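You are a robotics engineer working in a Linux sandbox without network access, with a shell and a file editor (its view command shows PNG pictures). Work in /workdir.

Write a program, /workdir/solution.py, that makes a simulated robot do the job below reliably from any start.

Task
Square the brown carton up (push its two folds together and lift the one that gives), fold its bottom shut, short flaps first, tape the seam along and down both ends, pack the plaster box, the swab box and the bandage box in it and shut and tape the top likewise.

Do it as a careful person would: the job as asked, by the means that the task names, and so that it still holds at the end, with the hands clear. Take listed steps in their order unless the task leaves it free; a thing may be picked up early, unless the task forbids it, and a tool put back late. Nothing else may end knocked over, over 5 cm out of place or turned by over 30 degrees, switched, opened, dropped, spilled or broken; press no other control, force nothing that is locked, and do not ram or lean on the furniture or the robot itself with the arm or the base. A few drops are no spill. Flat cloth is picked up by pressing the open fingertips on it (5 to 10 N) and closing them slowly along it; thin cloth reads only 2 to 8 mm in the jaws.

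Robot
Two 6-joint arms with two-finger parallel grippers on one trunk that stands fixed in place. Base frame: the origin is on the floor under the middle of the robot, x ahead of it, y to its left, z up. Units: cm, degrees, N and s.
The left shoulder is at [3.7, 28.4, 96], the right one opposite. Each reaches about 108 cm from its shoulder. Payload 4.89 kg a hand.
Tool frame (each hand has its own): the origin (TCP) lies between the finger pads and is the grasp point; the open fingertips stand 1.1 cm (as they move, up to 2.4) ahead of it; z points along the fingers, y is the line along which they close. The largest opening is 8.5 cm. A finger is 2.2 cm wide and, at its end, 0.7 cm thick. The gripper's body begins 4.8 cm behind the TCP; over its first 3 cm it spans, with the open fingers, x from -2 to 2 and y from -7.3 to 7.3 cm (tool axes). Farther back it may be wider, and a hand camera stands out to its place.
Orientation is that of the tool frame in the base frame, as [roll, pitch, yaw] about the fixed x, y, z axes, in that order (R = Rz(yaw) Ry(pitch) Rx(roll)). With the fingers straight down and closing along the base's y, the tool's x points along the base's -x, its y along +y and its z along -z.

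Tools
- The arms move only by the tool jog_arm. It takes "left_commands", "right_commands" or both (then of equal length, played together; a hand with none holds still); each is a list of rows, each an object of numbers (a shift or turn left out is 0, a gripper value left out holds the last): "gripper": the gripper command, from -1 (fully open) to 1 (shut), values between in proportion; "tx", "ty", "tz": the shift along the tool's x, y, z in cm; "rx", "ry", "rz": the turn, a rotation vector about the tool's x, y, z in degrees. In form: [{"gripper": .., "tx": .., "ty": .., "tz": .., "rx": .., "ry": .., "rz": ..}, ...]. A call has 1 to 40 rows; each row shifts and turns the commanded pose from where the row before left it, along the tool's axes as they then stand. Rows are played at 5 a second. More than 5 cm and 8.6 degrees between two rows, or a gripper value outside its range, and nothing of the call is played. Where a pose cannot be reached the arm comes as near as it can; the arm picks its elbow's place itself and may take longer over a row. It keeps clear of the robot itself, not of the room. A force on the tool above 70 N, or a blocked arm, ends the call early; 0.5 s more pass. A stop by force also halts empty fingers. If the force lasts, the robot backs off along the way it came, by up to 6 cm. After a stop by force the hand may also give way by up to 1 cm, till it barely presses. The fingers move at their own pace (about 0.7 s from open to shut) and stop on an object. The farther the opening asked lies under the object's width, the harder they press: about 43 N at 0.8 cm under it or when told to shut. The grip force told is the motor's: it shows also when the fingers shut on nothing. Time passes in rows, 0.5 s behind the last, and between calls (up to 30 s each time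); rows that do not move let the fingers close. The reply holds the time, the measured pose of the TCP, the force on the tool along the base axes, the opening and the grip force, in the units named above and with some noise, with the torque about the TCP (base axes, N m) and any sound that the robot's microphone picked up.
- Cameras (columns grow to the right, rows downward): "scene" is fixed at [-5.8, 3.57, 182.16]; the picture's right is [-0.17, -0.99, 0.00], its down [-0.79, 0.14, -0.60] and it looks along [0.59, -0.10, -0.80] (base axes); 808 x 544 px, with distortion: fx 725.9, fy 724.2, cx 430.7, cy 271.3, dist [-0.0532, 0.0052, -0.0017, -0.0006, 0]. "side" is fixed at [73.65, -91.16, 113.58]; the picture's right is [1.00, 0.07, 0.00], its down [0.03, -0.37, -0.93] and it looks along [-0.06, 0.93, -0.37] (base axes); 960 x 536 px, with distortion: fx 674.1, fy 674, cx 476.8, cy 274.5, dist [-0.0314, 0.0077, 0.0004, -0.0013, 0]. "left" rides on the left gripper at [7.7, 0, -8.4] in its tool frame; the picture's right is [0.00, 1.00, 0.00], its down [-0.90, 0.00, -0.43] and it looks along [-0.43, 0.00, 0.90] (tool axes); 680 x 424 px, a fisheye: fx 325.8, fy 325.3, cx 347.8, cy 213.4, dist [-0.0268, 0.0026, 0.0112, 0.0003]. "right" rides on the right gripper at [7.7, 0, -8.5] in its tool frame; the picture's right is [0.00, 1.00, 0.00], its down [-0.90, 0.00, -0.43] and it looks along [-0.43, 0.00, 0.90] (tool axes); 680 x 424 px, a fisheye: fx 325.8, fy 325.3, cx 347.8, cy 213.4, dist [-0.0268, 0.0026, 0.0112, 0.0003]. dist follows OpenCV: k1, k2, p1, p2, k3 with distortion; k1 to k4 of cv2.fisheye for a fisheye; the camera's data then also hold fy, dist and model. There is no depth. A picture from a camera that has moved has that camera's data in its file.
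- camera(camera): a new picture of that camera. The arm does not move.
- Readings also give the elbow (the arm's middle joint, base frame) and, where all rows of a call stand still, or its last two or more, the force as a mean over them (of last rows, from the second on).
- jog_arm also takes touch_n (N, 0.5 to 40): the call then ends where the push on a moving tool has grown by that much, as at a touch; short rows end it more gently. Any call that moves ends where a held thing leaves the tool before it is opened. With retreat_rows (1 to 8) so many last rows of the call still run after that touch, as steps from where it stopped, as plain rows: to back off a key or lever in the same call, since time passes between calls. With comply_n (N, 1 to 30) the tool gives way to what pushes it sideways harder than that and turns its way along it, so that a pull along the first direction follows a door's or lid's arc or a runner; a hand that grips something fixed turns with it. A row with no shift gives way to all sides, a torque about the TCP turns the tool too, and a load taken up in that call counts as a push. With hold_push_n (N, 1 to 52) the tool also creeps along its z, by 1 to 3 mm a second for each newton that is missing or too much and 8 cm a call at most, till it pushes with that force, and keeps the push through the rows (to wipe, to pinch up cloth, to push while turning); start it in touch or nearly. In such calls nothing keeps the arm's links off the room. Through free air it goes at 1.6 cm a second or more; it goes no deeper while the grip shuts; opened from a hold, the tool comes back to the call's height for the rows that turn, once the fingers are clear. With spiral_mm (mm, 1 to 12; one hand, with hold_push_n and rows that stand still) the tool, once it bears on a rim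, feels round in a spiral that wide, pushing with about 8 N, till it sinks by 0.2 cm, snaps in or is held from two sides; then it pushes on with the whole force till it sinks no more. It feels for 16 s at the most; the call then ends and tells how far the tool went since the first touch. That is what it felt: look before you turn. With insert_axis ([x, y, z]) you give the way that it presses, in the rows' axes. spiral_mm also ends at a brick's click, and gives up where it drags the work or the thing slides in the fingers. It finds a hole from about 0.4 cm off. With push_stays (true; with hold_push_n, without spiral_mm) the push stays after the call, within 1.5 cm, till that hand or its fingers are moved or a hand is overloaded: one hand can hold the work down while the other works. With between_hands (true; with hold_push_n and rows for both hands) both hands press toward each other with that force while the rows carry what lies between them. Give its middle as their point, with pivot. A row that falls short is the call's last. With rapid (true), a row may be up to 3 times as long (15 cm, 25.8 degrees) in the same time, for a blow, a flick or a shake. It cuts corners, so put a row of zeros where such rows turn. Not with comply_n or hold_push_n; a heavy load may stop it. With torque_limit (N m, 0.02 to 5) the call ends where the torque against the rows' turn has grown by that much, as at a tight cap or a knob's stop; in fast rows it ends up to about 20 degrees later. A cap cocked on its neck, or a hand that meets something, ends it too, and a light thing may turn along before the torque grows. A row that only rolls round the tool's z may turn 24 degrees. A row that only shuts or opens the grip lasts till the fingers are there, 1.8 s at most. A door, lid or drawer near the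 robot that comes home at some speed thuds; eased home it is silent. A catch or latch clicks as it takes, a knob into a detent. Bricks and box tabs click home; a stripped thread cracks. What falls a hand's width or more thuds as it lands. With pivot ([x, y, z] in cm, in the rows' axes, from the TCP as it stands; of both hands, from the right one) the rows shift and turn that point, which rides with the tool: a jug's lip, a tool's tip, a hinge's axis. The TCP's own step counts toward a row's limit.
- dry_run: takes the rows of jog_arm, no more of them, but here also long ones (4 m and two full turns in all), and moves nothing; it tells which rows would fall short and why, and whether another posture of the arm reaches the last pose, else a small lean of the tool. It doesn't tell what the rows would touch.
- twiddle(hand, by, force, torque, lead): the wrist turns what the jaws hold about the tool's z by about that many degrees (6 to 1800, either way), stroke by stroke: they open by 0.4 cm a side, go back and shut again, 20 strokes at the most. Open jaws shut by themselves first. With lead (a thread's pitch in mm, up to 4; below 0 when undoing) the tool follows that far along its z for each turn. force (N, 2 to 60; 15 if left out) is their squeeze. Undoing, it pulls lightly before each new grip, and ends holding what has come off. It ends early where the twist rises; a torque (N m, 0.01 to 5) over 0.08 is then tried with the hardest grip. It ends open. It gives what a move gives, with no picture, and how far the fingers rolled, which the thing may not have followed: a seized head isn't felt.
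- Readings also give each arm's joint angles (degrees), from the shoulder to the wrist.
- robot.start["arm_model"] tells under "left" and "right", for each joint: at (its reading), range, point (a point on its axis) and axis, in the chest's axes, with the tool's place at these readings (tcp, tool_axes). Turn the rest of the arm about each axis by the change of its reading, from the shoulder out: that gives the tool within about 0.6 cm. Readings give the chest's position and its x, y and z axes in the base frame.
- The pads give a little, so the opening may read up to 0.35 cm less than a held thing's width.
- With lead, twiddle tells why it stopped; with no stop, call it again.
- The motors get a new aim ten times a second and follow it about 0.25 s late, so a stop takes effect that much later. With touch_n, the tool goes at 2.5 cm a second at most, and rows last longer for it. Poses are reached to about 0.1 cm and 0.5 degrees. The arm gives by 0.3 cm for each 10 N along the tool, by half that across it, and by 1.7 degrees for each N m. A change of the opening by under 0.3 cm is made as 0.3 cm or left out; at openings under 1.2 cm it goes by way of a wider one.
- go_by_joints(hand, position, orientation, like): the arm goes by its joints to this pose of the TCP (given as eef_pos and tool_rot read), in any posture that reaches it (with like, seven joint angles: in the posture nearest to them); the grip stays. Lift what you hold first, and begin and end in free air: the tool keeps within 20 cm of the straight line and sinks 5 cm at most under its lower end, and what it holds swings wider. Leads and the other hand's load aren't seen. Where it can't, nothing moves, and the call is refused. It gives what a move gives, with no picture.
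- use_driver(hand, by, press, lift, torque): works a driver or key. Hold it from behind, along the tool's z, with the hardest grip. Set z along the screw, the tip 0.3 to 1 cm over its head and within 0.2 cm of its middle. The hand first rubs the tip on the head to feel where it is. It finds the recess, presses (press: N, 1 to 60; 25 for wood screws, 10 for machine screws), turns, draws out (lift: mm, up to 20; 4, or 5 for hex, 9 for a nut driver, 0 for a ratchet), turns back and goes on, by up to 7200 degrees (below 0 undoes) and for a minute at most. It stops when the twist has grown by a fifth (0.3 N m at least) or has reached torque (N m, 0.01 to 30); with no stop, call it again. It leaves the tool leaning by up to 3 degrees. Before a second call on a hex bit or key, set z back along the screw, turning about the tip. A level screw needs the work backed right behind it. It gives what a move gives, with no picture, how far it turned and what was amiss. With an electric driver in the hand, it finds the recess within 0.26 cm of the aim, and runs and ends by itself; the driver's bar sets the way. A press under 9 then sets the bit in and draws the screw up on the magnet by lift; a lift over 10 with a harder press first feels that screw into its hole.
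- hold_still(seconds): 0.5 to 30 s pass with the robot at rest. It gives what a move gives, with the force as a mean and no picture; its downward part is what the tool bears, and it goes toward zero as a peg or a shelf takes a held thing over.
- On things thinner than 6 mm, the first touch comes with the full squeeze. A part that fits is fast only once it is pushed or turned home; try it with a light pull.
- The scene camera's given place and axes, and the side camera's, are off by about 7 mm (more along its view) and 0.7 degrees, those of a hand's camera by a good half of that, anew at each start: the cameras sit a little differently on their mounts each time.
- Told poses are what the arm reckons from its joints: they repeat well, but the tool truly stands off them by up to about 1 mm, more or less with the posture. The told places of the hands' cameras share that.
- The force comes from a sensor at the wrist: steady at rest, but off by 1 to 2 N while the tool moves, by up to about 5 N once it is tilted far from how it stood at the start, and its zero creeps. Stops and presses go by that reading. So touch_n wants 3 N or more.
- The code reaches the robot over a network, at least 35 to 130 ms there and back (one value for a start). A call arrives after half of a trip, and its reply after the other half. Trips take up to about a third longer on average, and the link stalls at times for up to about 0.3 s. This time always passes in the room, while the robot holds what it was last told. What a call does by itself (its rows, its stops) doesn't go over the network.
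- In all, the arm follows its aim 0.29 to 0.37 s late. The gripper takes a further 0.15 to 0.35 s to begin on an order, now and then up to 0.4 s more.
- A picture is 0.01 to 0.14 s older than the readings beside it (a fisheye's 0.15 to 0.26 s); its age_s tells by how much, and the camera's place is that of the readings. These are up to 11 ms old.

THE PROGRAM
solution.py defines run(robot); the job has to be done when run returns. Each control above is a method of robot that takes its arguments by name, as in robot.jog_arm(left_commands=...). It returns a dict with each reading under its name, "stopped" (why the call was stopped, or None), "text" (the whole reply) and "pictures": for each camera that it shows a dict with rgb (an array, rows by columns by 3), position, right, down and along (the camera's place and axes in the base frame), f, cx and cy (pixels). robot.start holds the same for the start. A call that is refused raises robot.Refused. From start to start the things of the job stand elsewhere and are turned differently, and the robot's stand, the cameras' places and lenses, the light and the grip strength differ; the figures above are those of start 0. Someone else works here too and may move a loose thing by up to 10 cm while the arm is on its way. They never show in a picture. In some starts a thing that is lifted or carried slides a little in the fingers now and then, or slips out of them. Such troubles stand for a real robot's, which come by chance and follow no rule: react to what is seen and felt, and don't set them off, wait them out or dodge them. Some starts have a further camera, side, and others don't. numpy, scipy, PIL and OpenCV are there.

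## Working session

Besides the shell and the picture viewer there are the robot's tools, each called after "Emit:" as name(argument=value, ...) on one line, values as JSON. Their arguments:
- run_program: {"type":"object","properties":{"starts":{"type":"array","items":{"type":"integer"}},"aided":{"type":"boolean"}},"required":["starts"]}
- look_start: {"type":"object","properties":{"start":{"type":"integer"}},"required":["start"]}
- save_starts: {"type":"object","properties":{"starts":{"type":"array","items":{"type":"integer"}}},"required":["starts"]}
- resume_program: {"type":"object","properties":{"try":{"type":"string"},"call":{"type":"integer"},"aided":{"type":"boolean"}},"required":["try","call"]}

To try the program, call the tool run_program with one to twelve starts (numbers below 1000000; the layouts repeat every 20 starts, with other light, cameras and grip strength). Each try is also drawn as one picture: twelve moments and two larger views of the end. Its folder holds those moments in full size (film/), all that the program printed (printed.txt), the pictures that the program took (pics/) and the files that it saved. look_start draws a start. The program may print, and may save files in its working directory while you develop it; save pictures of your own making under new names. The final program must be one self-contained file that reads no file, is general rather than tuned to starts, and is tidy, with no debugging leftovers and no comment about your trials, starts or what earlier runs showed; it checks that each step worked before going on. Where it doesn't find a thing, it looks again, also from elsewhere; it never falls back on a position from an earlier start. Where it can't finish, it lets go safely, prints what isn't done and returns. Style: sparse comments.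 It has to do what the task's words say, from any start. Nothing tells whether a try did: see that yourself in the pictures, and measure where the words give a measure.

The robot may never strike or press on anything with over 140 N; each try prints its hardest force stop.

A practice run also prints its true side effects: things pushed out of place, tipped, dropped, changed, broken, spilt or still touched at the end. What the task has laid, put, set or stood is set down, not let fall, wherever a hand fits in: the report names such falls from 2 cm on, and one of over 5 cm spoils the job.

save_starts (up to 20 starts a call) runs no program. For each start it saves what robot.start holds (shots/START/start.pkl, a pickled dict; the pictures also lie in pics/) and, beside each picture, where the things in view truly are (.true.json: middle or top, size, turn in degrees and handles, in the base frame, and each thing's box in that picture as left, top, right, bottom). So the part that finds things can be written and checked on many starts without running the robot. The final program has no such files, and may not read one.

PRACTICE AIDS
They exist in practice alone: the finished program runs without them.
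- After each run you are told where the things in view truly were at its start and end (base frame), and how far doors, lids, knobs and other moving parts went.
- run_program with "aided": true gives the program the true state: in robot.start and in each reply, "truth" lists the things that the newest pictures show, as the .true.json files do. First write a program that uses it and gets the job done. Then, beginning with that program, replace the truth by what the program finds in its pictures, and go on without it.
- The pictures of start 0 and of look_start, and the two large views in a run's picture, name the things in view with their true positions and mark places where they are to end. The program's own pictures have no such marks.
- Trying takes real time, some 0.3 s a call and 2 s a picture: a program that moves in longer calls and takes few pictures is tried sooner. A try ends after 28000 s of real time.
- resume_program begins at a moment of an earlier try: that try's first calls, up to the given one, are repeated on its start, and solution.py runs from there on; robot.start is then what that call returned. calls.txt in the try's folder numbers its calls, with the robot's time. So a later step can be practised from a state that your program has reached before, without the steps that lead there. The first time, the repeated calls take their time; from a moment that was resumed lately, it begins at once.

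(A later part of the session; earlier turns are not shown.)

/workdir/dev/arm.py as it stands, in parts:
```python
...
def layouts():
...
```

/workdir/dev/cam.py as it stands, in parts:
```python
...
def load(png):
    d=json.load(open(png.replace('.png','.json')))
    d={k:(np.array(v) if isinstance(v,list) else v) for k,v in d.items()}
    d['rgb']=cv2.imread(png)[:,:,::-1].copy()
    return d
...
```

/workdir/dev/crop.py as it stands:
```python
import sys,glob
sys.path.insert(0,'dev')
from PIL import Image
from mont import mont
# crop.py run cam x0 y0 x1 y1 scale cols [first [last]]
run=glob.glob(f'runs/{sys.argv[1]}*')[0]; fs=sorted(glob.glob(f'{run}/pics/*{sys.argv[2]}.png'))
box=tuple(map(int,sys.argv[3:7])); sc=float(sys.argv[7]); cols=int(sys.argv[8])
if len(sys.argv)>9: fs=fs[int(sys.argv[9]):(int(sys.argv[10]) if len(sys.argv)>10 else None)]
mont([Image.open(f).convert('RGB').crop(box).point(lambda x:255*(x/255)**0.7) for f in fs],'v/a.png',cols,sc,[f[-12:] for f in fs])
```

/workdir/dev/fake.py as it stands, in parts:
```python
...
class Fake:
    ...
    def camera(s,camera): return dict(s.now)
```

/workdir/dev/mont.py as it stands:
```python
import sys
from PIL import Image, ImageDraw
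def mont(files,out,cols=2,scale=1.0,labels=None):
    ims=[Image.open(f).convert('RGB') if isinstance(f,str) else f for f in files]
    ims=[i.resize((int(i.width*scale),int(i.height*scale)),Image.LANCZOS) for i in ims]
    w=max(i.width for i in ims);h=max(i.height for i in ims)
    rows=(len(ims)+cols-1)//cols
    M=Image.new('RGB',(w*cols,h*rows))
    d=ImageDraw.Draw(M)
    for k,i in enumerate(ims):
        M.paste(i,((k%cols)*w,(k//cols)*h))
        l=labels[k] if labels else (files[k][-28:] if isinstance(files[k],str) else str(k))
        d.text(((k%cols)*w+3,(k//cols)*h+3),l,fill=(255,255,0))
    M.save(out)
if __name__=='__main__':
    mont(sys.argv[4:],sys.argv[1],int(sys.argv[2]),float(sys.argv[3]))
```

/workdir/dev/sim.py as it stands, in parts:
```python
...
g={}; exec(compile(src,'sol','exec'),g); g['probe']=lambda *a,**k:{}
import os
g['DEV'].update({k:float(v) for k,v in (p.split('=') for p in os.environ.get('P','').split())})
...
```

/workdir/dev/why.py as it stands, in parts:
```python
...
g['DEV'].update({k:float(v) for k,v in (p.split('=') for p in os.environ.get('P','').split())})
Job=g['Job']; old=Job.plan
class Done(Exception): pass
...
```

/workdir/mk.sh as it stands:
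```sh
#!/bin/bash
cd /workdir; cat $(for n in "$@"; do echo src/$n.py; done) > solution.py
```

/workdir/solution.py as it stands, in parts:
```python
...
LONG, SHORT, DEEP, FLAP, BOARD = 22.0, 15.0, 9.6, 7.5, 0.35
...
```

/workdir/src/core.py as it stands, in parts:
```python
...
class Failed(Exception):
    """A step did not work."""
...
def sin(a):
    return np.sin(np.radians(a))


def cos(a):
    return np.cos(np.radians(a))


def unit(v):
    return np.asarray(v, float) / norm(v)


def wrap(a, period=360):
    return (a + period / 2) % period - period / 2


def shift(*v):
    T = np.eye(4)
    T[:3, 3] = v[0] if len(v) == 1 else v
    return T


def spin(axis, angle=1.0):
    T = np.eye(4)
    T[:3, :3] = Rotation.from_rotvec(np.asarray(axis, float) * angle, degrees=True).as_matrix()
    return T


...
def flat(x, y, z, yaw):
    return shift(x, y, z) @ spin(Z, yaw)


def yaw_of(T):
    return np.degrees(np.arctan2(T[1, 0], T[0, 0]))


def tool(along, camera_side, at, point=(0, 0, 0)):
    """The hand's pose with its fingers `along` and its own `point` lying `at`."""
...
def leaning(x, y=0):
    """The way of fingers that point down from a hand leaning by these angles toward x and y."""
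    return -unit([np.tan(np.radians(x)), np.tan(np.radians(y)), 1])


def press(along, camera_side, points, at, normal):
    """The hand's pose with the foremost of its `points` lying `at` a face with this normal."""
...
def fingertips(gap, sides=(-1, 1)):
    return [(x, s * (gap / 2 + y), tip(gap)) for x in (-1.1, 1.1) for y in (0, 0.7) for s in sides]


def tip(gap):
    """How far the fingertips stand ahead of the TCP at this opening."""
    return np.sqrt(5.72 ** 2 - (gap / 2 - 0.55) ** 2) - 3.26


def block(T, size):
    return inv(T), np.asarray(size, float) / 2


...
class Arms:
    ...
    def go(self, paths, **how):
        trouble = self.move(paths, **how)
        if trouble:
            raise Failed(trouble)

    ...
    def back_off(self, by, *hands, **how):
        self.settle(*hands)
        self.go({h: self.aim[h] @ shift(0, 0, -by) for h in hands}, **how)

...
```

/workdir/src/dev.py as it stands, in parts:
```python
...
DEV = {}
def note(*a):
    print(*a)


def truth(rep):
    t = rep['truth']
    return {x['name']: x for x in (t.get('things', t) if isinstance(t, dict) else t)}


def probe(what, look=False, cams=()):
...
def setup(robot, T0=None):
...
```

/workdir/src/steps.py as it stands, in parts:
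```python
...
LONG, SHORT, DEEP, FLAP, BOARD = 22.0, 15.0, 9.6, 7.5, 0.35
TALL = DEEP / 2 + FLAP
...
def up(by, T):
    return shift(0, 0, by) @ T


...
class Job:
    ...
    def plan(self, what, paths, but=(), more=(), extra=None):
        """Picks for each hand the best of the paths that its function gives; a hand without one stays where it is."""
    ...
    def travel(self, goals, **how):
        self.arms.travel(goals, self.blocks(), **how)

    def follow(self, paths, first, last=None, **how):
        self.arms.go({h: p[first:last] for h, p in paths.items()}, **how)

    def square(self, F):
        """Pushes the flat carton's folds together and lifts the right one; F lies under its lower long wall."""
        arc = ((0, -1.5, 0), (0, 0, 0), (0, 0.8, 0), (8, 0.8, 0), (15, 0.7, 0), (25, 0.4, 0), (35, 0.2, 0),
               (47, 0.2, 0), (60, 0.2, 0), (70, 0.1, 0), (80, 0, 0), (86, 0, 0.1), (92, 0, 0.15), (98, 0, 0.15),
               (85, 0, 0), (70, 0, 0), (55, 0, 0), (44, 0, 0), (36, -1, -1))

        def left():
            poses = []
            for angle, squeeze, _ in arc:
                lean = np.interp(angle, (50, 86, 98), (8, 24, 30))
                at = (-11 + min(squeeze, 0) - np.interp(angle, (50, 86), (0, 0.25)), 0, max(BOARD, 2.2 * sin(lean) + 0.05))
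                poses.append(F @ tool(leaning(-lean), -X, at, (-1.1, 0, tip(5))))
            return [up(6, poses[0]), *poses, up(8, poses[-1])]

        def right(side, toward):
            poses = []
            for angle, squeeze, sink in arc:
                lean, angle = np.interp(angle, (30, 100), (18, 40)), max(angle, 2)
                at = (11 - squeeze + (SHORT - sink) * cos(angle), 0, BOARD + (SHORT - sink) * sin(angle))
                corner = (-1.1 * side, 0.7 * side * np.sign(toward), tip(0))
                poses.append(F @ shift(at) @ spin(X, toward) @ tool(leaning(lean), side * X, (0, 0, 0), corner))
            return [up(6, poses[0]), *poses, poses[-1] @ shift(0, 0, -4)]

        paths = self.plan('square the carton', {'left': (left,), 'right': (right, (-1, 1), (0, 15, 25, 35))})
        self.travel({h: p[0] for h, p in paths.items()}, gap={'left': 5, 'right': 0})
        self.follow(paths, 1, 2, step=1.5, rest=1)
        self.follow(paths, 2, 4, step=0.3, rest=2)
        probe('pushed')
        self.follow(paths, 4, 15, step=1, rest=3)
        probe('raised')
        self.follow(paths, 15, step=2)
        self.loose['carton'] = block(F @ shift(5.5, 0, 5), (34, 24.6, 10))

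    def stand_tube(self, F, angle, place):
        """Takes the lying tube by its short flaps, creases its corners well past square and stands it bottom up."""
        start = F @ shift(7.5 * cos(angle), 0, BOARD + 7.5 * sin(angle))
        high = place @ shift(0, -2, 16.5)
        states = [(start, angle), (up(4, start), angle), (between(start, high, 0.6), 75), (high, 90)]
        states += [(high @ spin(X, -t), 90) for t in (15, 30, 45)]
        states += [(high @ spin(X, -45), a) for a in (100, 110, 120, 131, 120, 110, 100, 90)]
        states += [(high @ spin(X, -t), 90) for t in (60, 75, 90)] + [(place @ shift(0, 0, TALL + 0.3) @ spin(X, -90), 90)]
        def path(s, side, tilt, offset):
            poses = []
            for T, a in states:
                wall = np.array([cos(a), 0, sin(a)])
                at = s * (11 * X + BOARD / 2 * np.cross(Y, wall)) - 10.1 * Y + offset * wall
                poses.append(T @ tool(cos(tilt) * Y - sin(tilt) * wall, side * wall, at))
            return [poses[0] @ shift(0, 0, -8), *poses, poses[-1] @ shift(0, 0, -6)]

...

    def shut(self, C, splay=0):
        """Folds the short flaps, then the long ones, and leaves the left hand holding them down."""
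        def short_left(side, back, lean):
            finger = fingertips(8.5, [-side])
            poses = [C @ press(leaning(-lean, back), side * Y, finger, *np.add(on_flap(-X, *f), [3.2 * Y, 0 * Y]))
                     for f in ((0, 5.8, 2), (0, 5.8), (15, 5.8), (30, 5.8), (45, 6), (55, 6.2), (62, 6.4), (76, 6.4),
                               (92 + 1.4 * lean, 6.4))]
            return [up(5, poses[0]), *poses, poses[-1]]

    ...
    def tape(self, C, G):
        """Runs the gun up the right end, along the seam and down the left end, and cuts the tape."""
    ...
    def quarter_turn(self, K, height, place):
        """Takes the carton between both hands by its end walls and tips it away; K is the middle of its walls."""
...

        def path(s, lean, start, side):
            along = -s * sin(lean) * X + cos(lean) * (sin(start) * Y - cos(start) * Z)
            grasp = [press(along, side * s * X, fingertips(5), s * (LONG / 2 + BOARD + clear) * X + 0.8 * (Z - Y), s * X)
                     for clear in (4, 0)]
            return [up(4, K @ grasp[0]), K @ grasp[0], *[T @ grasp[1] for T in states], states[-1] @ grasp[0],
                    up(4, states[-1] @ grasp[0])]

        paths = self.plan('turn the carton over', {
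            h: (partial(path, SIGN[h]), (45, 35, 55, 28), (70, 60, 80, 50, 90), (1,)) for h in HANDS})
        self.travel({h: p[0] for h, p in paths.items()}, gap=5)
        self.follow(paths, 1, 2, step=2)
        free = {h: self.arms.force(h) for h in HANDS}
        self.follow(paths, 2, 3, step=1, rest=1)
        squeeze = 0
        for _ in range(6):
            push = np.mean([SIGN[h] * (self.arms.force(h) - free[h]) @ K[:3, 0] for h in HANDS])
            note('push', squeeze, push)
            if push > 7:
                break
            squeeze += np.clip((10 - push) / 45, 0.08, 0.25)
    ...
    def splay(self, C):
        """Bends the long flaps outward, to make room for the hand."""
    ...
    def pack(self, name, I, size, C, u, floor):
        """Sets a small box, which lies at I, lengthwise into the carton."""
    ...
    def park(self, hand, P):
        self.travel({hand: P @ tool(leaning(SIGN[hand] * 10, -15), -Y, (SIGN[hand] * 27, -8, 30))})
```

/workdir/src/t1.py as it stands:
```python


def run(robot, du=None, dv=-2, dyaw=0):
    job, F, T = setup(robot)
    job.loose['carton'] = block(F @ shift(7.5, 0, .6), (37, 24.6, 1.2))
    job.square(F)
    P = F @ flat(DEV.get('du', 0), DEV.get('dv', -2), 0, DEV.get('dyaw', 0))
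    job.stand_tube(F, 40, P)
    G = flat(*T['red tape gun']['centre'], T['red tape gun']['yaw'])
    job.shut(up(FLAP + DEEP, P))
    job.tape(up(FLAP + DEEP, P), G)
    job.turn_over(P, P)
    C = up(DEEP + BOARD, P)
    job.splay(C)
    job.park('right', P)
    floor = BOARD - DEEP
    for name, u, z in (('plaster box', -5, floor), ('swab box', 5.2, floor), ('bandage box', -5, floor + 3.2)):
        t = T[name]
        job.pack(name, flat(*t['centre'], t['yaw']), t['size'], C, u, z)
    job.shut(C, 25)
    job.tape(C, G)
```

```bash
cd /workdir; cat dev/e2.py | head -40
ALL=1 python3 dev/why.py core,steps,dev,t1 "turn the" 0 3 7 11 14 19
```

```text
def run(robot):
    b=Bot(robot); T=things(robot.start); g=T['brown carton']
    a=np.radians(g['yaw']); u=np.array([np.cos(a),np.sin(a),0]); v=np.cross(UP,u)
    O=np.array([*g['centre'][:2],72.]); b.B=np.column_stack([u,v,UP]); b.O=O
    P=lambda x,y,z:O+x*u+y*v+z*UP
    gap=5; t=tip(gap); E=np.array([-1.1,0,t])
    b.verbose=False
    def edge(h): return b.B.T@(b.pos(h)+b.rot(h)@E-O)
    def show(s): print(s,'R',edge('right')[[0,2]],'FL',(b.B.T@b.force('left'))[[0,2]],'FR',(b.B.T@b.force('right'))[[0,2]],b.last['stopped'])
    def st():
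        b.cam('side'); T=things(b.last); c=b.B.T@(np.array(T['brown carton']['centre'])-O); ph=T['brown carton right wall']['now']; print('    phi',ph,c,T['brown carton']['tilt']); return ph,c[0]
    def L(x,z,l=8): R=rotv(-v*l)@frame(-UP,v); return (P(x,0,z)-R@E,R)
    def Rr(x,z,l=18): R=rotv(v*l)@frame(-UP,-v); return (P(x,0,z)-R@E,R)
    b.move(left=L(-12,22),right=Rr(27,22),grip={'left':gcmd(gap),'right':gcmd(gap)})
    b.move(left=L(-12.5,2),right=Rr(27,2),pad=1)
    b.move(left=L(-12.5,.35),right=Rr(27,.87),step=.5,pad=1)
    b.move(left=L(-11,.35),right=Rr(25.2,.87),step=.3,pad=2)
    def arc(ph,c=0,r=15):
        f=np.radians(ph); return Rr(11-c+r*np.cos(f),.35+r*np.sin(f),np.interp(ph,[30,100],[18,40]))
    A=((8,.8),(15,.7),(25,.4),(35,.2),(45,.2),(60,.2),(70,.1),(80,0),(86,0,14.9))
    def LL(ph):
        l=np.interp(ph,[50,86],[8,24]); return L(-11-np.interp(ph,[50,86],[0,.25]),max(.35,2.2*np.sin(np.radians(l))+.05),l)
    b.move(right=[arc(*x) for x in A],left=[LL(x[0]) for x in A],step=1,pad=3); show(86); st()
    def rw(ph,r=13.5,o=0):
        f=np.radians(ph); return Rr(11+r*np.cos(f)+(.35+o)*np.sin(f),.35+r*np.sin(f)-(.35+o)*np.cos(f),40)
    def lw(ph,r=6,o=0,l=50):
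        f=np.radians(ph); return L(-11+r*np.cos(f)-(.35+o)*np.sin(f),.35+r*np.sin(f)+(.35+o)*np.cos(f),l)
    b.move(left=[L(-12,1.2,24),lw(86,o=.8),lw(86,o=.1)],step=1.5,pad=1); show('left up')
    b.move(right=[arc(86,-.6,15),rw(86)],step=.7,pad=1); show('right down'); ph=86
    for top in (115,125,135):
        ps=list(range(int(ph),top,5))+[top]
        b.move(left=[lw(p) for p in ps],right=[rw(p) for p in ps],step=1,pad=3); show(top); st()
        ps=list(range(top,74,-5))
        b.move(left=[lw(max(p,90)) for p in ps],right=[rw(p) for p in ps],step=1,pad=3); show('back'); ph,c=st()
        if ph>86: break
    robot.hold_still(seconds=30); st()
0 [72.1, -14.2] -45.0
   left merit 1.00 (45, 60, 1) ease 2.57@11/13 q=[-15  44 115 193  49  -4] room 4.1 swab box@10
   right merit -1.99 (28, 60, 1) ease -1.99@12/13 q=[   1   80    0   40   88 -127] room 7.5 red tape gun@11
   left merit 1.00 (35, 60, 1) ease 2.29@0/13 q=[-46  51 104 210 136 -44] room 3.3 plaster box@2
   right merit -1.85 (28, 60, 1) ease -1.85@12/13 q=[   1   82    0   42   88 -127] room 5.4 red tape gun@11
3 [40.9, -14.1] -99.0
   left merit 0.97 (28, 50, 1) ease 0.97@0/13 q=[-26  25 148 227  76 -79] room 5.3 beam@2
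   right merit -4.86 (28, 80, 1) ease -1.06@0/13 q=[ -51 -232  160   -6   22 -108] room -14.6 beam@4
   left merit 0.46 (45, 50, 1) ease 1.03@0/13 q=[-13  44 148 244  48 -87] room 1.4 swab box@10
   right merit -5.44 (55, 90, 1) ease -5.44@9/13 q=[-38  -3 153 116  44 226] room -6.3 table@3
7 [66.7, -10.2] -44.0
   left merit 1.00 (45, 60, 1) ease 2.46@1/13 q=[-44  50 118 231 128 -51] room 4.1 swab box@10
   right merit -0.58 (28, 60, 1) ease -0.58@12/13 q=[   4   80    0   40   87 -126] room 6.0 red tape gun@11
   left merit 1.00 (35, 60, 1) ease 2.14@0/13 q=[-47  48 115 215 138 -42] room 3.2 plaster box@1
   right merit -0.43 (28, 60, 1) ease -0.43@12/13 q=[   4   82    0   42   87 -126] room 3.3 red tape gun@11
11 [68.1, -10.5] -45.0
   left merit 1.00 (45, 60, 1) ease 2.45@1/13 q=[-43  50 117 231 126 -52] room 4.1 swab box@11
   right merit -0.30 (28, 70, 1) ease -0.30@0/13 q=[ -17   42   97  135   18 -175] room 7.3 red tape gun@11
   left merit 1.00 (35, 60, 1) ease 2.27@0/13 q=[-46  48 113 216 136 -44] room 3.3 plaster box@2
   right merit -0.30 (28, 70, 1) ease -0.30@0/13 q=[ -17   47   97  140   18 -175] room 4.5 table@1
14 [69.5, -17.9] -37.0
   left merit 1.00 (45, 60, 1) ease 1.95@0/13 q=[-52  49 101 206 141 -40] room 4.7 plaster box@11
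   right merit -2.65 (55, 90, 1) ease -2.65@9/13 q=[ -7  80   0  29  66 199] room 2.2 red tape gun@11
   left merit 1.00 (35, 60, 1) ease 1.50@0/13 q=[-54  52  96 189 148 -27] room 4.3 plaster box@11
   right merit -2.65 (55, 90, 1) ease -2.65@9/13 q=[ -7  83   0  32  66 199] room -1.8 red tape gun@1
19 [73.1, -19.6] -39.0
   left merit 1.00 (45, 60, 1) ease 2.21@0/13 q=[-49  51  96 206 137 -44] room 5.3 plaster box@11
   right merit -2.69 (55, 90, 1) ease -2.69@9/13 q=[ -8  80   0  29  65 199] room 2.1 red tape gun@11
   left merit 1.00 (35, 60, 1) ease 1.70@0/13 q=[-51  55  91 191 145 -33] room 4.3 plaster box@2
   right merit -2.69 (55, 90, 1) ease -2.69@9/13 q=[ -8  83   0  32  65 199] room -1.7 red tape gun@1
```

```bash
cd /workdir; cp src/steps.py dev/steps_pinch.py; python3 - <<'E'
import re
s=open('src/steps.py').read()
a=s.index("    def square(self, F):"); b=s.index("    def shut(self, C, splay=0):")
s=s[:a]+'''    def square(self, F):
        """Pushes the flat carton's folds together, lifts the right one and creases the corners well past square."""
        arc = [(0, -1.5, 0), (0, 0, 0), (0, 0.8, 0), (8, 0.8, 0), (15, 0.7, 0), (25, 0.4, 0), (35, 0.2, 0), (47, 0.2, 0),
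               (60, 0.2, 0), (70, 0.1, 0), (80, 0, 0), (86, 0, 0.1), (92, 0, 0.1), (100, 0, 0.1), (100, 0, 0.1)]
        arc += [(angle, 0, 0) for angle in (108, 116, 124, 132, DEV.get('peak', 142), 130, 118, 106, 94)] + [(82, 0, -0.6)]

        def left():
            poses = []
            for angle, squeeze, _ in arc[:14]:
                lean = np.interp(angle, (50, 86, 98), (8, 24, 30))
                at = (-11 + min(squeeze, 0) - np.interp(angle, (50, 86), (0, 0.25)), 0, max(BOARD, 2.2 * sin(lean) + 0.05))
                poses.append(F @ tool(leaning(-lean), -X, at, (-1.1, 0, tip(5))))
            away = F @ shift(-9, 0, 15) @ inv(F) @ poses[-1]
            return [up(6, poses[0]), *poses, *[away] * 12]

        def right(side, toward):
            poses = []
            for angle, squeeze, sink in arc:
                lean, angle = np.interp(angle, (30, 100), (18, 40)), max(angle, 2)
                at = (11 - squeeze + (SHORT - sink) * cos(angle), 0, BOARD + (SHORT - sink) * sin(angle))
                corner = (-1.1 * side, 0.7 * side * np.sign(toward), tip(0))
                poses.append(F @ shift(at) @ spin(X, toward) @ tool(leaning(lean), side * X, (0, 0, 0), corner))
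            return [up(6, poses[0]), *poses, poses[-1] @ shift(0, 0, -4)]

        paths = self.plan('square the carton', {'left': (left,), 'right': (right, (-1, 1), (0, 15, 25, 35))})
        self.travel({h: p[0] for h, p in paths.items()}, gap={'left': 5, 'right': 0})
        self.follow(paths, 1, 2, step=1.5, rest=1)
        self.follow(paths, 2, 4, step=0.3, rest=2)
        probe('pushed')
        self.follow(paths, 4, 15, step=1, rest=1)
        probe('raised', True)
        self.follow(paths, 15, 16, step=2)
        probe('left away', True)
        self.follow(paths, 16, 19, step=1, rest=2)
        probe('124', True)
        self.follow(paths, 19, 21, step=1, rest=10)
        probe('peak', True)
        self.follow(paths, 21, step=1.5)
        self.loose['carton'] = block(F @ shift(0.5, 0, 7.85), (25, 24.6, 15.7))
        return probe('squared', True)

'''+s[b:]
a=s.index("        def path(s, lean, start, side):"); b=s.index("        self.travel({h: p[0] for h, p in paths.items()}, gap=5)\n        self.follow(paths, 1, 2, step=2)\n        free")
s=s[:a]+'''        def path(s, frames, lean, start, roll):
            along = -s * sin(lean) * X + cos(lean) * (sin(start) * Y - cos(start) * Z)
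            side = cos(roll) * s * X + sin(roll) * unit(np.cross(along, X))
            grasp = [press(along, side, fingertips(5 if s < 0 else 0), s * (LONG / 2 + BOARD + clear) * X, s * X)
                     for clear in (2.5, 0)]
            return [up(4, frames[0] @ grasp[0]), frames[0] @ grasp[0], *[T @ grasp[1] for T in frames], frames[-1] @ grasp[0],
                    up(4, frames[-1] @ grasp[0])]

        level = [flat(*T[:3, 3], yaw_of(T)) for T in states]
        paths = self.plan('turn the carton over', {
            'left': (partial(path, -1, states), (45, 35, 55), (55, 45, 65, 35), (0,)),
            'right': (partial(path, 1, level), (38, 45, 32), (20, 35, 0, 50, -15), (25, -25, 100, -100))})
'''+s[b:].replace("self.travel({h: p[0] for h, p in paths.items()}, gap=5)\n        self.follow(paths, 1, 2, step=2)\n        free","self.travel({h: p[0] for h, p in paths.items()}, gap={'left': 5, 'right': 0})\n        self.follow(paths, 1, 2, step=2)\n        free")
open('src/steps.py','w').write(s)
t=open('src/t1.py').read().replace("job.stand_tube(F, 40, P)","job.quarter_turn(up(SHORT / 2 + BOARD, F), TALL, P)\n    job.loose['carton'] = block(up(TALL, P), (23, 16, 2 * TALL))")
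open('src/t1.py','w').write(t)
E
python3 dev/sim.py core,steps,dev,t1
```

```text
0 rows 1509 ease 0.48@927 0.93@229 room 0.7 5.1 apart 5.1@1254 | square the carton 0.22  | hold the carton from behind 0.29  | pack the plaster box 0.48  | pack the bandage box 0.35  | hold the carton from behind 0.22 
1 rows 1488 ease 1.04@67 1.22@557 room 0.7 4.8 apart 4.5@1189 | square the carton 0.36  | turn the carton over 0.31  | hold the carton from behind 0.22 
2 rows 1515 ease 1.02@1047 1.74@260 room 0.7 5.1 apart 5.1@1171 | square the carton 0.31  | hold the carton from behind 0.28  | hold the carton from behind 0.22 
3 rows 458 ease 1.37@241 -1.06@392 room 4.3 3.2 apart 4.9@339 | square the carton 0.24  | route -0.29 | route -0.94 | take the gun -0.05  | route -0.51 | route -1.01 | hold the carton from behind -1.47  | FAILED no way for the arms to hold the carton from behind
4 rows 1521 ease 0.58@889 1.17@1473 room 0.7 5.1 apart 5.1@255 | square the carton 0.22  | hold the carton from behind 0.29  | hold the carton from behind 0.22 
5 rows 1523 ease -0.38@309 0.18@1300 room 0.7 5.1 apart 3.4@255 | square the carton 0.22  | fold the short flaps 0.42  | fold the front flap 0.47  | take the gun 0.18  | hold the carton from behind 0.07  | take the gun 0.18  | hold the carton from behind 0.22 
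6 rows 1499 ease 1.69@885 1.58@1164 room 0.7 5.1 apart 5.0@254 | hold the carton from behind 0.22 
7 rows 1500 ease 0.69@902 1.10@263 room 0.7 5.3 apart 5.1@254 | square the carton 0.22  | hold the carton from behind 0.29  | hold the carton from behind 0.22 
8 rows 1526 ease -0.04@1092 0.63@11 room 0.9 5.6 apart 4.1@250 | route -0.26 | hold the carton from behind 0.01  | pack the plaster box -0.04  | pack the bandage box -0.04  | hold the carton from behind 0.01 
9 rows 907 ease 0.54@306 0.31@11 room 0.1 4.0 apart 2.8@249 | square the carton -0.05  | fold the short flaps 0.46  | route -0.26 | take the gun 0.45  | hold the carton from behind 0.01  | route -0.29 | pack the plaster box -0.44  | FAILED no way for the arms to pack the plaster box
10 rows 1521 ease 1.18@898 1.52@263 room 0.7 5.1 apart 5.1@1177 | square the carton 0.22  | hold the carton from behind 0.22 
11 rows 1501 ease 0.56@948 1.08@229 room 0.7 5.1 apart 5.1@1158 | hold the carton from behind 0.28  | hold the carton from behind 0.22 
12 rows 1523 ease 0.22@924 0.96@285 room 0.6 5.6 apart 4.1@275 | square the carton 0.32  | hold the carton from behind 0.2  | pack the plaster box 0.22  | pack the bandage box 0.25  | hold the carton from behind 0.2 
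13 rows 1488 ease 1.42@1077 1.74@260 room 0.7 5.1 apart 5.1@1144 | square the carton 0.22  | hold the carton from behind 0.28  | hold the carton from behind 0.22 
14 rows 822 ease 1.11@300 0.58@539 room -3.9 5.7 apart 4.1@250 | route -0.26 | hold the carton from behind -0.02  | route -0.49 | pack the plaster box -0.68  | FAILED no way for the arms to pack the plaster box
15 rows 347 ease -0.92@309 0.45@229 room 4.5 6.9 apart 3.4@255 | fold the short flaps -0.14  | fold the front flap -0.09  | take the gun -0.52  | FAILED no way for the arms to take the gun
16 rows 1521 ease 1.04@923 0.68@11 room 0.7 5.1 apart 5.0@255 | square the carton 0.22  | hold the carton from behind 0.43  | hold the carton from behind 0.22 
17 rows 1524 ease 1.23@883 0.24@11 room 0.0 5.7 apart 4.1@268 | square the carton 0.24  | hold the carton from behind 0.01  | pack the bandage box 0.01  | hold the carton from behind 0.01 
18 rows 1539 ease 0.30@324 0.30@596 room 0.7 5.1 apart 4.1@1200 | square the carton 0.25  | take the gun 0.34  | hold the carton from behind 0.28  | take the gun 0.34  | hold the carton from behind 0.22 
19 rows 862 ease -0.26@325 0.63@599 room 0.0 5.6 apart 4.1@275 | square the carton 0.3  | hold the carton from behind 0.01  | pack the plaster box -0.42  | FAILED no way for the arms to pack the plaster box
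```

```bash
cd /workdir; cat >> src/dev.py <<'E'


def where(guess, T=None):
    """truth: middle of the walls, level frame"""
    T = T or truth(DEV['job'].arms.robot.camera(camera=DEV['cam'])) if 'fake' not in DEV else {}
    names = ('brown carton left wall', 'brown carton right wall')
    if not all(n in T for n in names):
        note('no truth for carton')
        return guess
    a, b = (np.array(T[n]['centre']) for n in names)
    yaw = yaw_of(guess) + wrap(np.degrees(np.arctan2(*(b - a)[1::-1])) - yaw_of(guess), 180)
    K = flat(*(a + b) / 2, yaw)
    D = inv(guess) @ K
    note('carton off by', D[:3, 3], round(yaw_of(D), 1))
    K[2, 3] = guess[2, 3]
    return K
E
sed -i "s/^import os$/import os; g['DEV']['fake']=1/" dev/sim.py; sed -i "s/^Job=g\['Job'\]/g['DEV']['fake']=1; Job=g['Job']/" dev/why.py
cat > src/t1.py <<'E'


def run(robot, du=None, dv=-2, dyaw=0):
    job, F, T = setup(robot)
    job.loose['carton'] = block(F @ shift(7.5, 0, .6), (37, 24.6, 1.2))
    job.square(F)
    P = F @ flat(DEV.get('du', 0), DEV.get('dv', -2), 0, DEV.get('dyaw', 0))
    job.quarter_turn(where(up(SHORT / 2 + BOARD, F)), TALL, P)
    job.loose['carton'] = block(up(TALL, P), (23, 16, 2 * TALL))
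    probe('stood', True)
    G = flat(*T['red tape gun']['centre'], T['red tape gun']['yaw'])
    job.shut(up(DEEP / 2, where(up(TALL, P))))
    job.tape(up(DEEP / 2, where(up(TALL, P))), G)
    job.quarter_turn(where(up(TALL, P)), SHORT / 2 + BOARD, P)
    job.loose['carton'] = block(P @ shift(0, -FLAP / 2, 7.85), (23, DEEP + FLAP, 15.7))
    probe('lying', True)
    job.quarter_turn(where(up(SHORT / 2 + BOARD, P)), DEEP / 2 + BOARD, P)
    job.loose['carton'] = block(up(8.7, P), (23, 16, 17.4))
    probe('upright', True)
    job.splay(up(DEEP / 2, where(up(DEEP / 2 + BOARD, P))))
    job.park('right', P)
    floor = BOARD - DEEP
    for name, u, z in (('plaster box', -5, floor), ('swab box', 5.2, floor), ('bandage box', -5, floor + 3.2)):
        t = T[name]
        job.pack(name, flat(*t['centre'], t['yaw']), t['size'], up(DEEP / 2, where(up(DEEP / 2 + BOARD, P))), u, z)
    job.shut(up(DEEP / 2, where(up(DEEP / 2 + BOARD, P))), 25)
    job.tape(up(DEEP / 2, where(up(DEEP / 2 + BOARD, P))), G)
E
python3 dev/sim.py core,steps,dev,t1 13 | cut -c1-1500; ./mk.sh core steps dev t1; python3 - <<'E'
import sys; sys.path.insert(0,'/workdir/dev')
import pickle
s=pickle.load(open('/workdir/shots/13/start.pkl','rb')); print(s.keys(), s['pictures'].keys())
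E
grep -l "red tape gun" shots/13/*/*.true.json shots/13/*.true.json 2>/dev/null
```

```text
13 rows 1488 ease 1.42@1077 1.74@260 room 0.7 5.1 apart 5.1@1144 | plan square the carton 0.22 {(), (-1, 0)} | plan turn the carton over 1.0 {(45, 45, 0), (38, 20, 25)} | plan fold the short flaps 1.0 {(1, 10, 5), (1, 45, 15)} | plan fold the front flap 1.0 {(-1, 35, 10), None} | plan fold the back flap 1.0 {(-1, 35), None} | plan take the gun 1.0 {(), None} | plan hold the carton from behind 0.28 {(1, 40, -3, 0), ()} | plan turn the carton over 1.0 {(45, 55, 0), (38, 20, 25)} | plan turn the carton over 0.88 {(35, 55, 0), (38, 20, 25)} | plan open the flaps out 1.0 {(1, 30, 0), (1, 30, 0)} | plan pack the plaster box 1.0 {((np.int64(-1), 20, np.int64(2)), 0), None} | plan pack the swab box 1.0 {((np.float64(-1.0), 0, np.float64(-1.0)), 0), None} | plan pack the bandage box 1.0 {((np.int64(-1), 20, np.int64(1)), 180), None} | plan fold the short flaps 1.0 {(1, 10, 5), (1, 45, 15)} | plan fold the front flap 1.0 {(-1, 35, 10), None} | plan fold the back flap 1.0 {(-1, 35), None} | plan take the gun 1.0 {(), None} | plan hold the carton from behind 0.22 {(1, 40, -3, 10), ()}
left jumps [] roll -157.0 -1.0
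right jumps [] roll -154.0 148.0
dict_keys(['stopped', 'text', 'time', 'left_eef_pos', 'left_tool_rot', 'left_ft_force', 'left_ft_torque', 'left_finger_gap', 'left_grasp_force', 'left_joint angles', 'left_elbow', 'right_eef_pos', 'right_tool_rot', 'right_ft_force', 'right_ft_torque', 'right_finger_gap', 'right_grasp_force', 'right_joint angles', 'right_elbow', 'chest position', 'chest axes', 'pictures', 'arm_model']) dict_keys(['scene', 'right', 'left', 'side'])
shots/13/pics/000_left.true.json
shots/13/pics/000_right.true.json
shots/13/pics/000_scene.true.json
shots/13/pics/000_side.true.json
```

Emit:
run_program(starts=[13], aided=true)

```text
start 13: the program crashed; ended at 285 s after 124 calls; force stops 1, the hardest at 70 N; side effects: bandages is still touched; picture: runs/027_start13/film.png
truly, at the start (base frame, cm): brown carton middle [65.0, -7.1, 72.2], turned -45.0 degrees; plaster box middle [42.1, 6.0, 73.6], turned -45.0 degrees; brown carton inside top [62.0, -10.1, 79.8], turned -45.0 degrees; swab box middle [48.8, 12.7, 73.9], turned -45.0 degrees; bandage box middle [58.8, 17.6, 73.8], turned 11.0 degrees; brown carton back bottom flap middle [69.5, -23.8, 73.1], turned to 0.0 degrees (shut 90.0, open 0.0); brown carton right bottom flap middle [72.3, -26.0, 72.4], turned to -0.0 degrees (shut 90.0, open 0.0); brown carton back wall middle [75.6, -17.7, 73.1], turned to 178.0 degrees (shut 90.0, open 0.0); brown carton right wall middle [78.1, -20.2, 72.4], turned to 2.0 degrees (shut 90.0, open 0.0); brown carton front bottom flap middle [58.9, -13.2, 72.2], turned to 0.0 degrees (shut 90.0, open 0.0); brown carton right top flap middle [83.9, -14.3, 72.4], turned to -0.0 degrees (shut 90.0, open 0.0); brown carton back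 top flap middle [81.7, -11.6, 73.1], turned to 0.0 degrees (shut 90.0, open 0.0); brown carton left bottom flap middle [56.7, -10.4, 72.8], turned to 0.0 degrees (shut 90.0, open 0.0); red tape gun middle [96.5, -32.9, 74.9], turned 45.0 degrees; brown carton left wall middle [62.5, -4.6, 72.8], turned to 2.0 degrees (shut 90.0, open 0.0); brown carton front top flap middle [71.1, -1.0, 72.2], turned to 0.0 degrees (shut 90.0, open 0.0)
truly, at the end (base frame, cm): brown carton middle [49.0, 8.0, 72.2], turned -44.0 degrees; plaster box middle [33.2, 14.2, 73.6], turned -42.0 degrees; brown carton inside top [46.1, 5.0, 79.8], turned -44.0 degrees; swab box middle [40.3, 20.9, 73.9], turned -45.0 degrees; bandage box middle [57.9, 22.7, 73.8], turned -19.0 degrees; brown carton front top flap middle [55.1, 14.2, 72.2], turned to 0.0 degrees (shut 90.0, open 0.0); brown carton left top flap middle [52.2, 16.4, 73.6], turned to 0.4 degrees (shut 90.0, open 0.0); brown carton left wall middle [46.5, 10.5, 73.6], turned to 8.0 degrees (shut 90.0, open 0.0); brown carton back top flap middle [65.7, 3.8, 74.7], turned to 0.0 degrees (shut 90.0, open 0.0); brown carton right top flap middle [68.0, 1.0, 73.2], turned to -0.0 degrees (shut 90.0, open 0.0); brown carton back wall middle [59.7, -2.4, 74.7], turned to 172.0 degrees (shut 90.0, open 0.0); brown carton left bottom flap middle [40.7, 4.6, 73.6], turned to 0.2 degrees (shut 90.0, open 0.0); brown carton front bottom flap middle [43.0, 1.8, 72.2], turned to 0.1 degrees (shut 90.0, open 0.0); brown carton right wall middle [62.3, -4.9, 73.2], turned to 8.0 degrees (shut 90.0, open 0.0); purple work board middle [57.8, 17.2, 51.8], turned -45.0 degrees; brown carton back bottom flap middle [53.7, -8.6, 74.7], turned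 to 0.0 degrees (shut 90.0, open 0.0)
truly, parts that move: brown carton back bottom flap turns from 90 (shut) to 0 (open) degrees: 0 at the start, 0 to 0 on the way, 0 at the end; brown carton right bottom flap turns from 90 (shut) to 0 (open) degrees: -0 at the start, -0 to -0 on the way, -0 at the end; brown carton back wall turns from 90 (shut) to 0 (open) degrees: 178 at the start, 78.4 to 178 on the way, 172 at the end; brown carton right wall turns from 90 (shut) to 0 (open) degrees: 2 at the start, 2 to 101.6 on the way, 8 at the end; brown carton front bottom flap turns from 90 (shut) to 0 (open) degrees: 0 at the start, 0 to 0.1 on the way, 0.1 at the end; brown carton right top flap turns from 90 (shut) to 0 (open) degrees: -0 at the start, -0 to -0 on the way, -0 at the end; brown carton back top flap turns from 90 (shut) to 0 (open) degrees: 0 at the start, 0 to 0 on the way, 0 at the end; brown carton left bottom flap turns from 90 (shut) to 0 (open) degrees: 0 at the start, 0 to 0.2 on the way, 0.2 at the end
9
plan pack the swab box 1.0 {'left': ((np.float64(-1.0), 0, np.float64(-1.0)), 0), 'right': None}
[gripped] t=263.4  []
    l [-26.56   2.57   3.29] e [-0.1   0.03  0.07] F [-0.6  0.4  0.7] T [-0.07 -0.07  0.02] g 4.88 [ 19  28 123 150  90 -26]
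    r [27.07 -9.94 29.85] e [ 0.07  0.06 -0.15] F [1.1 0.5 1.1] T [-0.09  0.12  0.02] g 0.0 [-10  28  74 103  72 -54]
[inside] t=271.9  []
    l [-10.41  -0.47   4.77] e [-0.08 -0.   -0.15] F [-0.8 -0.3  0.7] T [ 0.02 -0.12  0.03] g 4.88 [ 28  40  95 134  90 -16]
    r [27.07 -9.94 29.85] e [ 0.07  0.06 -0.15] F [1.3 0.6 0.3] T [-0.06  0.16  0.03] g 0.0 [-10  28  74 103  72 -54]
[set -0.52] t=274.5 stopped in row 8 (left hand): the force on the tool changed by as much as was asked; the commanded pose now lies on the row's line, as far along as the tool got []
    l [-10.41  -0.45   3.4 ] e [0. 0. 0.] F [-1.  -0.4  0.8] T [ 0.05 -0.12  0.02] g 4.88 [ 28  41  95 136  90 -16]
    r [27.07 -9.94 29.85] e [ 0.07  0.06 -0.15] F [1.3 0.5 0.5] T [-0.08  0.16  0.03] g 0.0 [-10  28  74 103  72 -54]
[packed] t=279.1  []
    l [-10.44  -0.47  23.58] e [-0.11 -0.01 -0.09] F [-0.5  0.8 -0.7] T [-0.11 -0.06  0.02] g 6.47 [ 28  26  86 112  90 -16]
    r [27.08 -9.93 29.85] e [ 0.08  0.07 -0.15] F [1.5 0.2 0.5] T [-0.03  0.18  0.02] g 0.0 [-10  28  74 103  72 -54]
    STATE backB=0 backT=0 backW=172 frontB=0 frontT=0 leftB=0 leftT=0 leftW=8 rightB=-0 rightT=-0 rightW=8
     brown carton [-21.99  -0.64   0.2 ] yaw 1.0 tilt 0
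carton off by [-14.5    1.51  -3.75] 0.7
plan pack the bandage box 1.0 {'left': ((np.int64(1), 0, np.int64(1)), 180), 'right': None}
Traceback (most recent call last):
  File "solution.py", line 740, in run
    job.pack(name, flat(*t['centre'], t['yaw']), t['size'], up(DEEP / 2, where(up(DEEP / 2 + BOARD, P))), u, z)
    ~~~~~~~~^^^^^^^^^^^^^^^^^^^^^^^^^^^^^^^^^^^^^^^^^^^^^^^^^^^^^^^^^^^^^^^^^^^^^^^^^^^^^^^^^^^^^^^^^^^^^^^^^^^
  File "solution.py", line 643, in pack
    arms.go({'left': poses[1]}, step=2, rest=1)
    ~~~~~~~^^^^^^^^^^^^^^^^^^^^^^^^^^^^^^^^^^^^
  File "solution.py", line 275, in go
    raise Failed(trouble)
<run_path>.Failed: stopped in row 5 (left hand): the force on the tool passed its limit at 70 N (the readings are from after the stop); the commanded pose is now the measured one
```

```bash
cd /workdir; head -42 runs/027_start13/printed.txt | cut -c1-220; python3 dev/crop.py 027 side 200 100 800 480 0.75 3; ls runs/027_start13/pics | head
```

```text
plan square the carton 0.22 {'left': (), 'right': (-1, 0)}
[pushed] t=8.0  []
    l [-12.64  -0.05   2.3 ] e [-0.25 -0.05  0.  ] F [-9.2  0.1  2. ] T [-0.06  0.08  0.03] g 5.05 [ 26  39 105 151  87 -19]
    r [27.33 -0.01  3.01] e [ 0.34 -0.01  0.16] F [10.5  0.2  0.7] T [-0.03 -0.11 -0.01] g 0.0 [ -2  62  52 101  78  42]
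[raised] t=14.9  []
    l [-13.38  -0.04   2.45] e [-0.12 -0.04  0.02] F [-5.7  0.4 -0.4] T [-0.04 -0.5   0.  ] g 5.05 [ 22  42 120 190  78 -20]
    r [10.99 -0.01 16.52] e [ 0.17 -0.01  0.34] F [5.8 1.4 8.4] T [-0.13  0.06  0.03] g 0.0 [ 2 49 58 78 62 39]
    STATE backB=0 backT=0 backW=78 frontB=0 frontT=0 leftB=0 leftT=0 leftW=102 rightB=-0 rightT=-0 rightW=102
     brown carton [-0.07 -0.07  0.7 ] yaw 0.0 tilt 3
[left away] t=17.6  []
    l [-22.23  -0.03  17.45] e [ 0.03 -0.03  0.02] F [-0.8  0.9  0.4] T [-0.1  -0.03 -0.06] g 5.05 [ 17  12 132 171  77 -24]
    r [10.83 -0.03 16.31] e [ 0.01 -0.03  0.13] F [2.8 1.3 3.8] T [-0.15  0.06  0.05] g 0.0 [ 2 49 58 78 62 39]
    STATE backB=0 backT=0 backW=80 frontB=0 frontT=0 leftB=0 leftT=0 leftW=100 rightB=-0 rightT=-0 rightW=100
     brown carton [-0.14  0.    0.2 ] yaw 0.0 tilt 0
[124] t=20.6  []
    l [-22.2   -0.03  17.44] e [ 0.06 -0.03  0.01] F [-1.3  0.9  0.4] T [-0.1  -0.1  -0.05] g 5.05 [ 17  12 132 171  77 -24]
    r [ 4.98 -0.01 13.97] e [-0.04 -0.01  0.03] F [2.3 0.8 2.1] T [-0.09 -0.04  0.01] g 0.0 [ 5 46 68 86 60 43]
    STATE backB=0 backT=0 backW=96 frontB=0 frontT=0 leftB=0 leftT=1 leftW=84 rightB=-0 rightT=-0 rightW=84
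     brown carton [-10.11  -0.21   0.2 ] yaw 0.0 tilt 0
[peak] t=24.7  []
    l [-22.2   -0.01  17.46] e [ 0.06 -0.01  0.03] F [-0.6  0.9  0.8] T [-0.11  0.01 -0.04] g 5.02 [ 17  12 132 171  77 -24]
    r [ 1.52 -0.04 10.83] e [-0.07 -0.04  0.09] F [2.3 0.5 1.9] T [-0.06 -0.08 -0.03] g 0.0 [ 8 46 74 93 59 45]
    STATE backB=0 backT=0 backW=106 frontB=0 frontT=0 leftB=0 leftT=1 leftW=74 rightB=-0 rightT=-0 rightW=74
     brown carton [-14.78  -0.35   0.2 ] yaw 0.0 tilt 0
[squared] t=29.1  []
    l [-22.2   -0.01  17.46] e [ 0.06 -0.01  0.03] F [-0.6  0.9  1.2] T [-0.12  0.04 -0.05] g 5.02 [ 17  12 132 171  77 -24]
    r [17.62 -0.01 20.53] e [-0.09 -0.01  0.04] F [1.7 1.4 1. ] T [-0.19  0.06  0.03] g 0.0 [ 0 51 47 72 67 39]
    STATE backB=0 backT=0 backW=134 frontB=0 frontT=0 leftB=0 leftT=1 leftW=46 rightB=-0 rightT=-0 rightW=46
     brown carton [-14.85  -0.42   0.2 ] yaw 0.0 tilt 0
carton off by [-9.65 -0.39 -2.05] 0.2
plan turn the carton over 1.0 {'left': (35, 35, 0), 'right': (38, 20, 25)}
push 0 0.283290241650238
push 0.2159268835188836 0.6004765423251877
push 0.4248051825783239 -0.17733699754650412
push 0.6509682269682462 0.17801042918275645
push 0.8692346618752961 -0.38744766805729886
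push 1.1000668322765694 -0.2107841021470474
[turned] t=54.2  []
    l [-12.13  -1.    13.03] e [ 0.    0.09 -0.  ] F [-1.1 -0.4  2.7] T [0.32 0.16 0.18] g 5.02 [  7  36 116 157  28 -16]
    r [12.59 -2.62 13.62] e [0.04 0.08 0.15] F [2.1 1.6 2.1] T [-0.27 -0.    0.15] g 0.0 [  -4   42   80  101   52 -122]
[stood] t=56.1  []
    l [-15.95  -1.    17.01] e [ 0.01  0.09 -0.02] F [-2.1 -0.   1.8] T [0.2  0.03 0.23] g 4.95 [  4  27 121 148  28 -22]
000_left.json
000_left.png
000_right.json
000_right.png
000_scene.json
000_scene.png
000_side.json
000_side.png
007_side.json
007_side.png
```

```bash
cd /workdir; python3 - <<'E'
s=open('src/steps.py').read()
a=s.index("    def square(self, F):"); b=s.index("    def shut(self, C, splay=0):")
s=s[:a]+'''    def square(self, F):
        """Pushes the flat carton's folds together, lifts the right one and creases the corners well past square."""
        arc = [(0, -1.5, 0), (0, 0, 0), (0, 0.8, 0), (8, 0.8, 0), (15, 0.7, 0), (25, 0.4, 0), (35, 0.2, 0), (47, 0.2, 0),
               (60, 0.2, 0), (70, 0.1, 0), (80, 0, 0), (86, 0, 0.1), (94, 0, 0.1), (102, 0, 0.1)]

        def left():
            poses = []
            for angle, squeeze, _ in arc:
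                lean = np.interp(angle, (50, 86, 98), (8, 24, 30))
                at = (-11 + min(squeeze, 0) - np.interp(angle, (50, 86), (0, 0.25)), 0, max(BOARD, 2.2 * sin(lean) + 0.05))
                poses.append(F @ tool(leaning(-lean), -X, at, (-1.1, 0, tip(5))))
            return [up(6, poses[0]), *poses]

        def right(side, toward):
            poses = []
            for angle, squeeze, sink in arc:
                lean, angle = np.interp(angle, (30, 100), (18, 40)), max(angle, 2)
                at = (11 - squeeze + (SHORT - sink) * cos(angle), 0, BOARD + (SHORT - sink) * sin(angle))
                corner = (-1.1 * side, 0.7 * side * np.sign(toward), tip(0))
                poses.append(F @ shift(at) @ spin(X, toward) @ tool(leaning(lean), side * X, (0, 0, 0), corner))
            return [up(6, poses[0]), *poses]

        def on_top(angle, slide=0.0, clear=-0.15):
            at = np.array([SHORT * cos(angle) + slide - 1, 0, 2 * BOARD + SHORT * sin(angle) + clear])
            return F @ press(leaning(-25), -X, fingertips(5), at, Z)

        arms = self.arms
        paths = self.plan('square the carton', {'left': (left,), 'right': (right, (-1, 1), (0, 15, 25, 35))})
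        self.travel({h: p[0] for h, p in paths.items()}, gap={'left': 5, 'right': 0})
        self.follow(paths, 1, 2, step=1.5, rest=1)
        self.follow(paths, 2, 4, step=0.3, rest=2)
        probe('pushed')
        self.follow(paths, 4, step=1, rest=1)
        probe('raised', True)
        along = shift(F[:3, 0] * -1)
        arms.go({'left': [along @ arms.aim['left'], on_top(102, -12.5, 2), on_top(102, 0, 2)]}, step=2.5)
        probe('left above', True)
        arms.go({'left': [on_top(a) for a in (102, 110, 118)]}, step=0.7, rest=1)
        probe('118', True)
        arms.back_off(6, 'right')
        peak = DEV.get('peak', 145)
        arms.go({'left': [on_top(126, 0.5), on_top(135, 1.7), on_top(peak, 3)]}, step=0.7, rest=12)
        probe('peak', True)
        arms.go({'left': [on_top(a, 3, 0) for a in (135, 125, 115, 105)] + [on_top(95, 3, 0.6), on_top(90, 3, 4)]}, step=1.2)
        self.loose['carton'] = block(F @ shift(3, 0, 7.85), (25, 24.6, 15.7))
        return probe('squared', True)

'''+s[b:]
open('src/steps.py','w').write(s)
t=open('src/t1.py').read().replace("where(up(SHORT / 2 + BOARD, F))","where(F @ shift(3, 0, SHORT / 2 + BOARD))")
open('src/t1.py','w').write(t)
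d=open('src/dev.py').read().replace("    K[2, 3] = guess[2, 3]\n","    if norm(D[:3, 3]) > 5: raise Failed('carton astray')\n    K[2, 3] = guess[2, 3]\n")
open('src/dev.py','w').write(d)
E
python3 dev/sim.py core,steps,dev,t1 13 2| cut -c1-200; ./mk.sh core steps dev t1
```

```text
13 rows 1498 ease 1.42@1087 1.74@270 room 0.7 5.1 apart 5.1@1154 | square the carton 0.22  | hold the carton from behind 0.28  | hold the carton from behind 0.22 
2 rows 1525 ease 1.02@1057 1.74@270 room 0.7 5.1 apart 5.1@1181 | square the carton 0.31  | hold the carton from behind 0.28  | hold the carton from behind 0.22 
```

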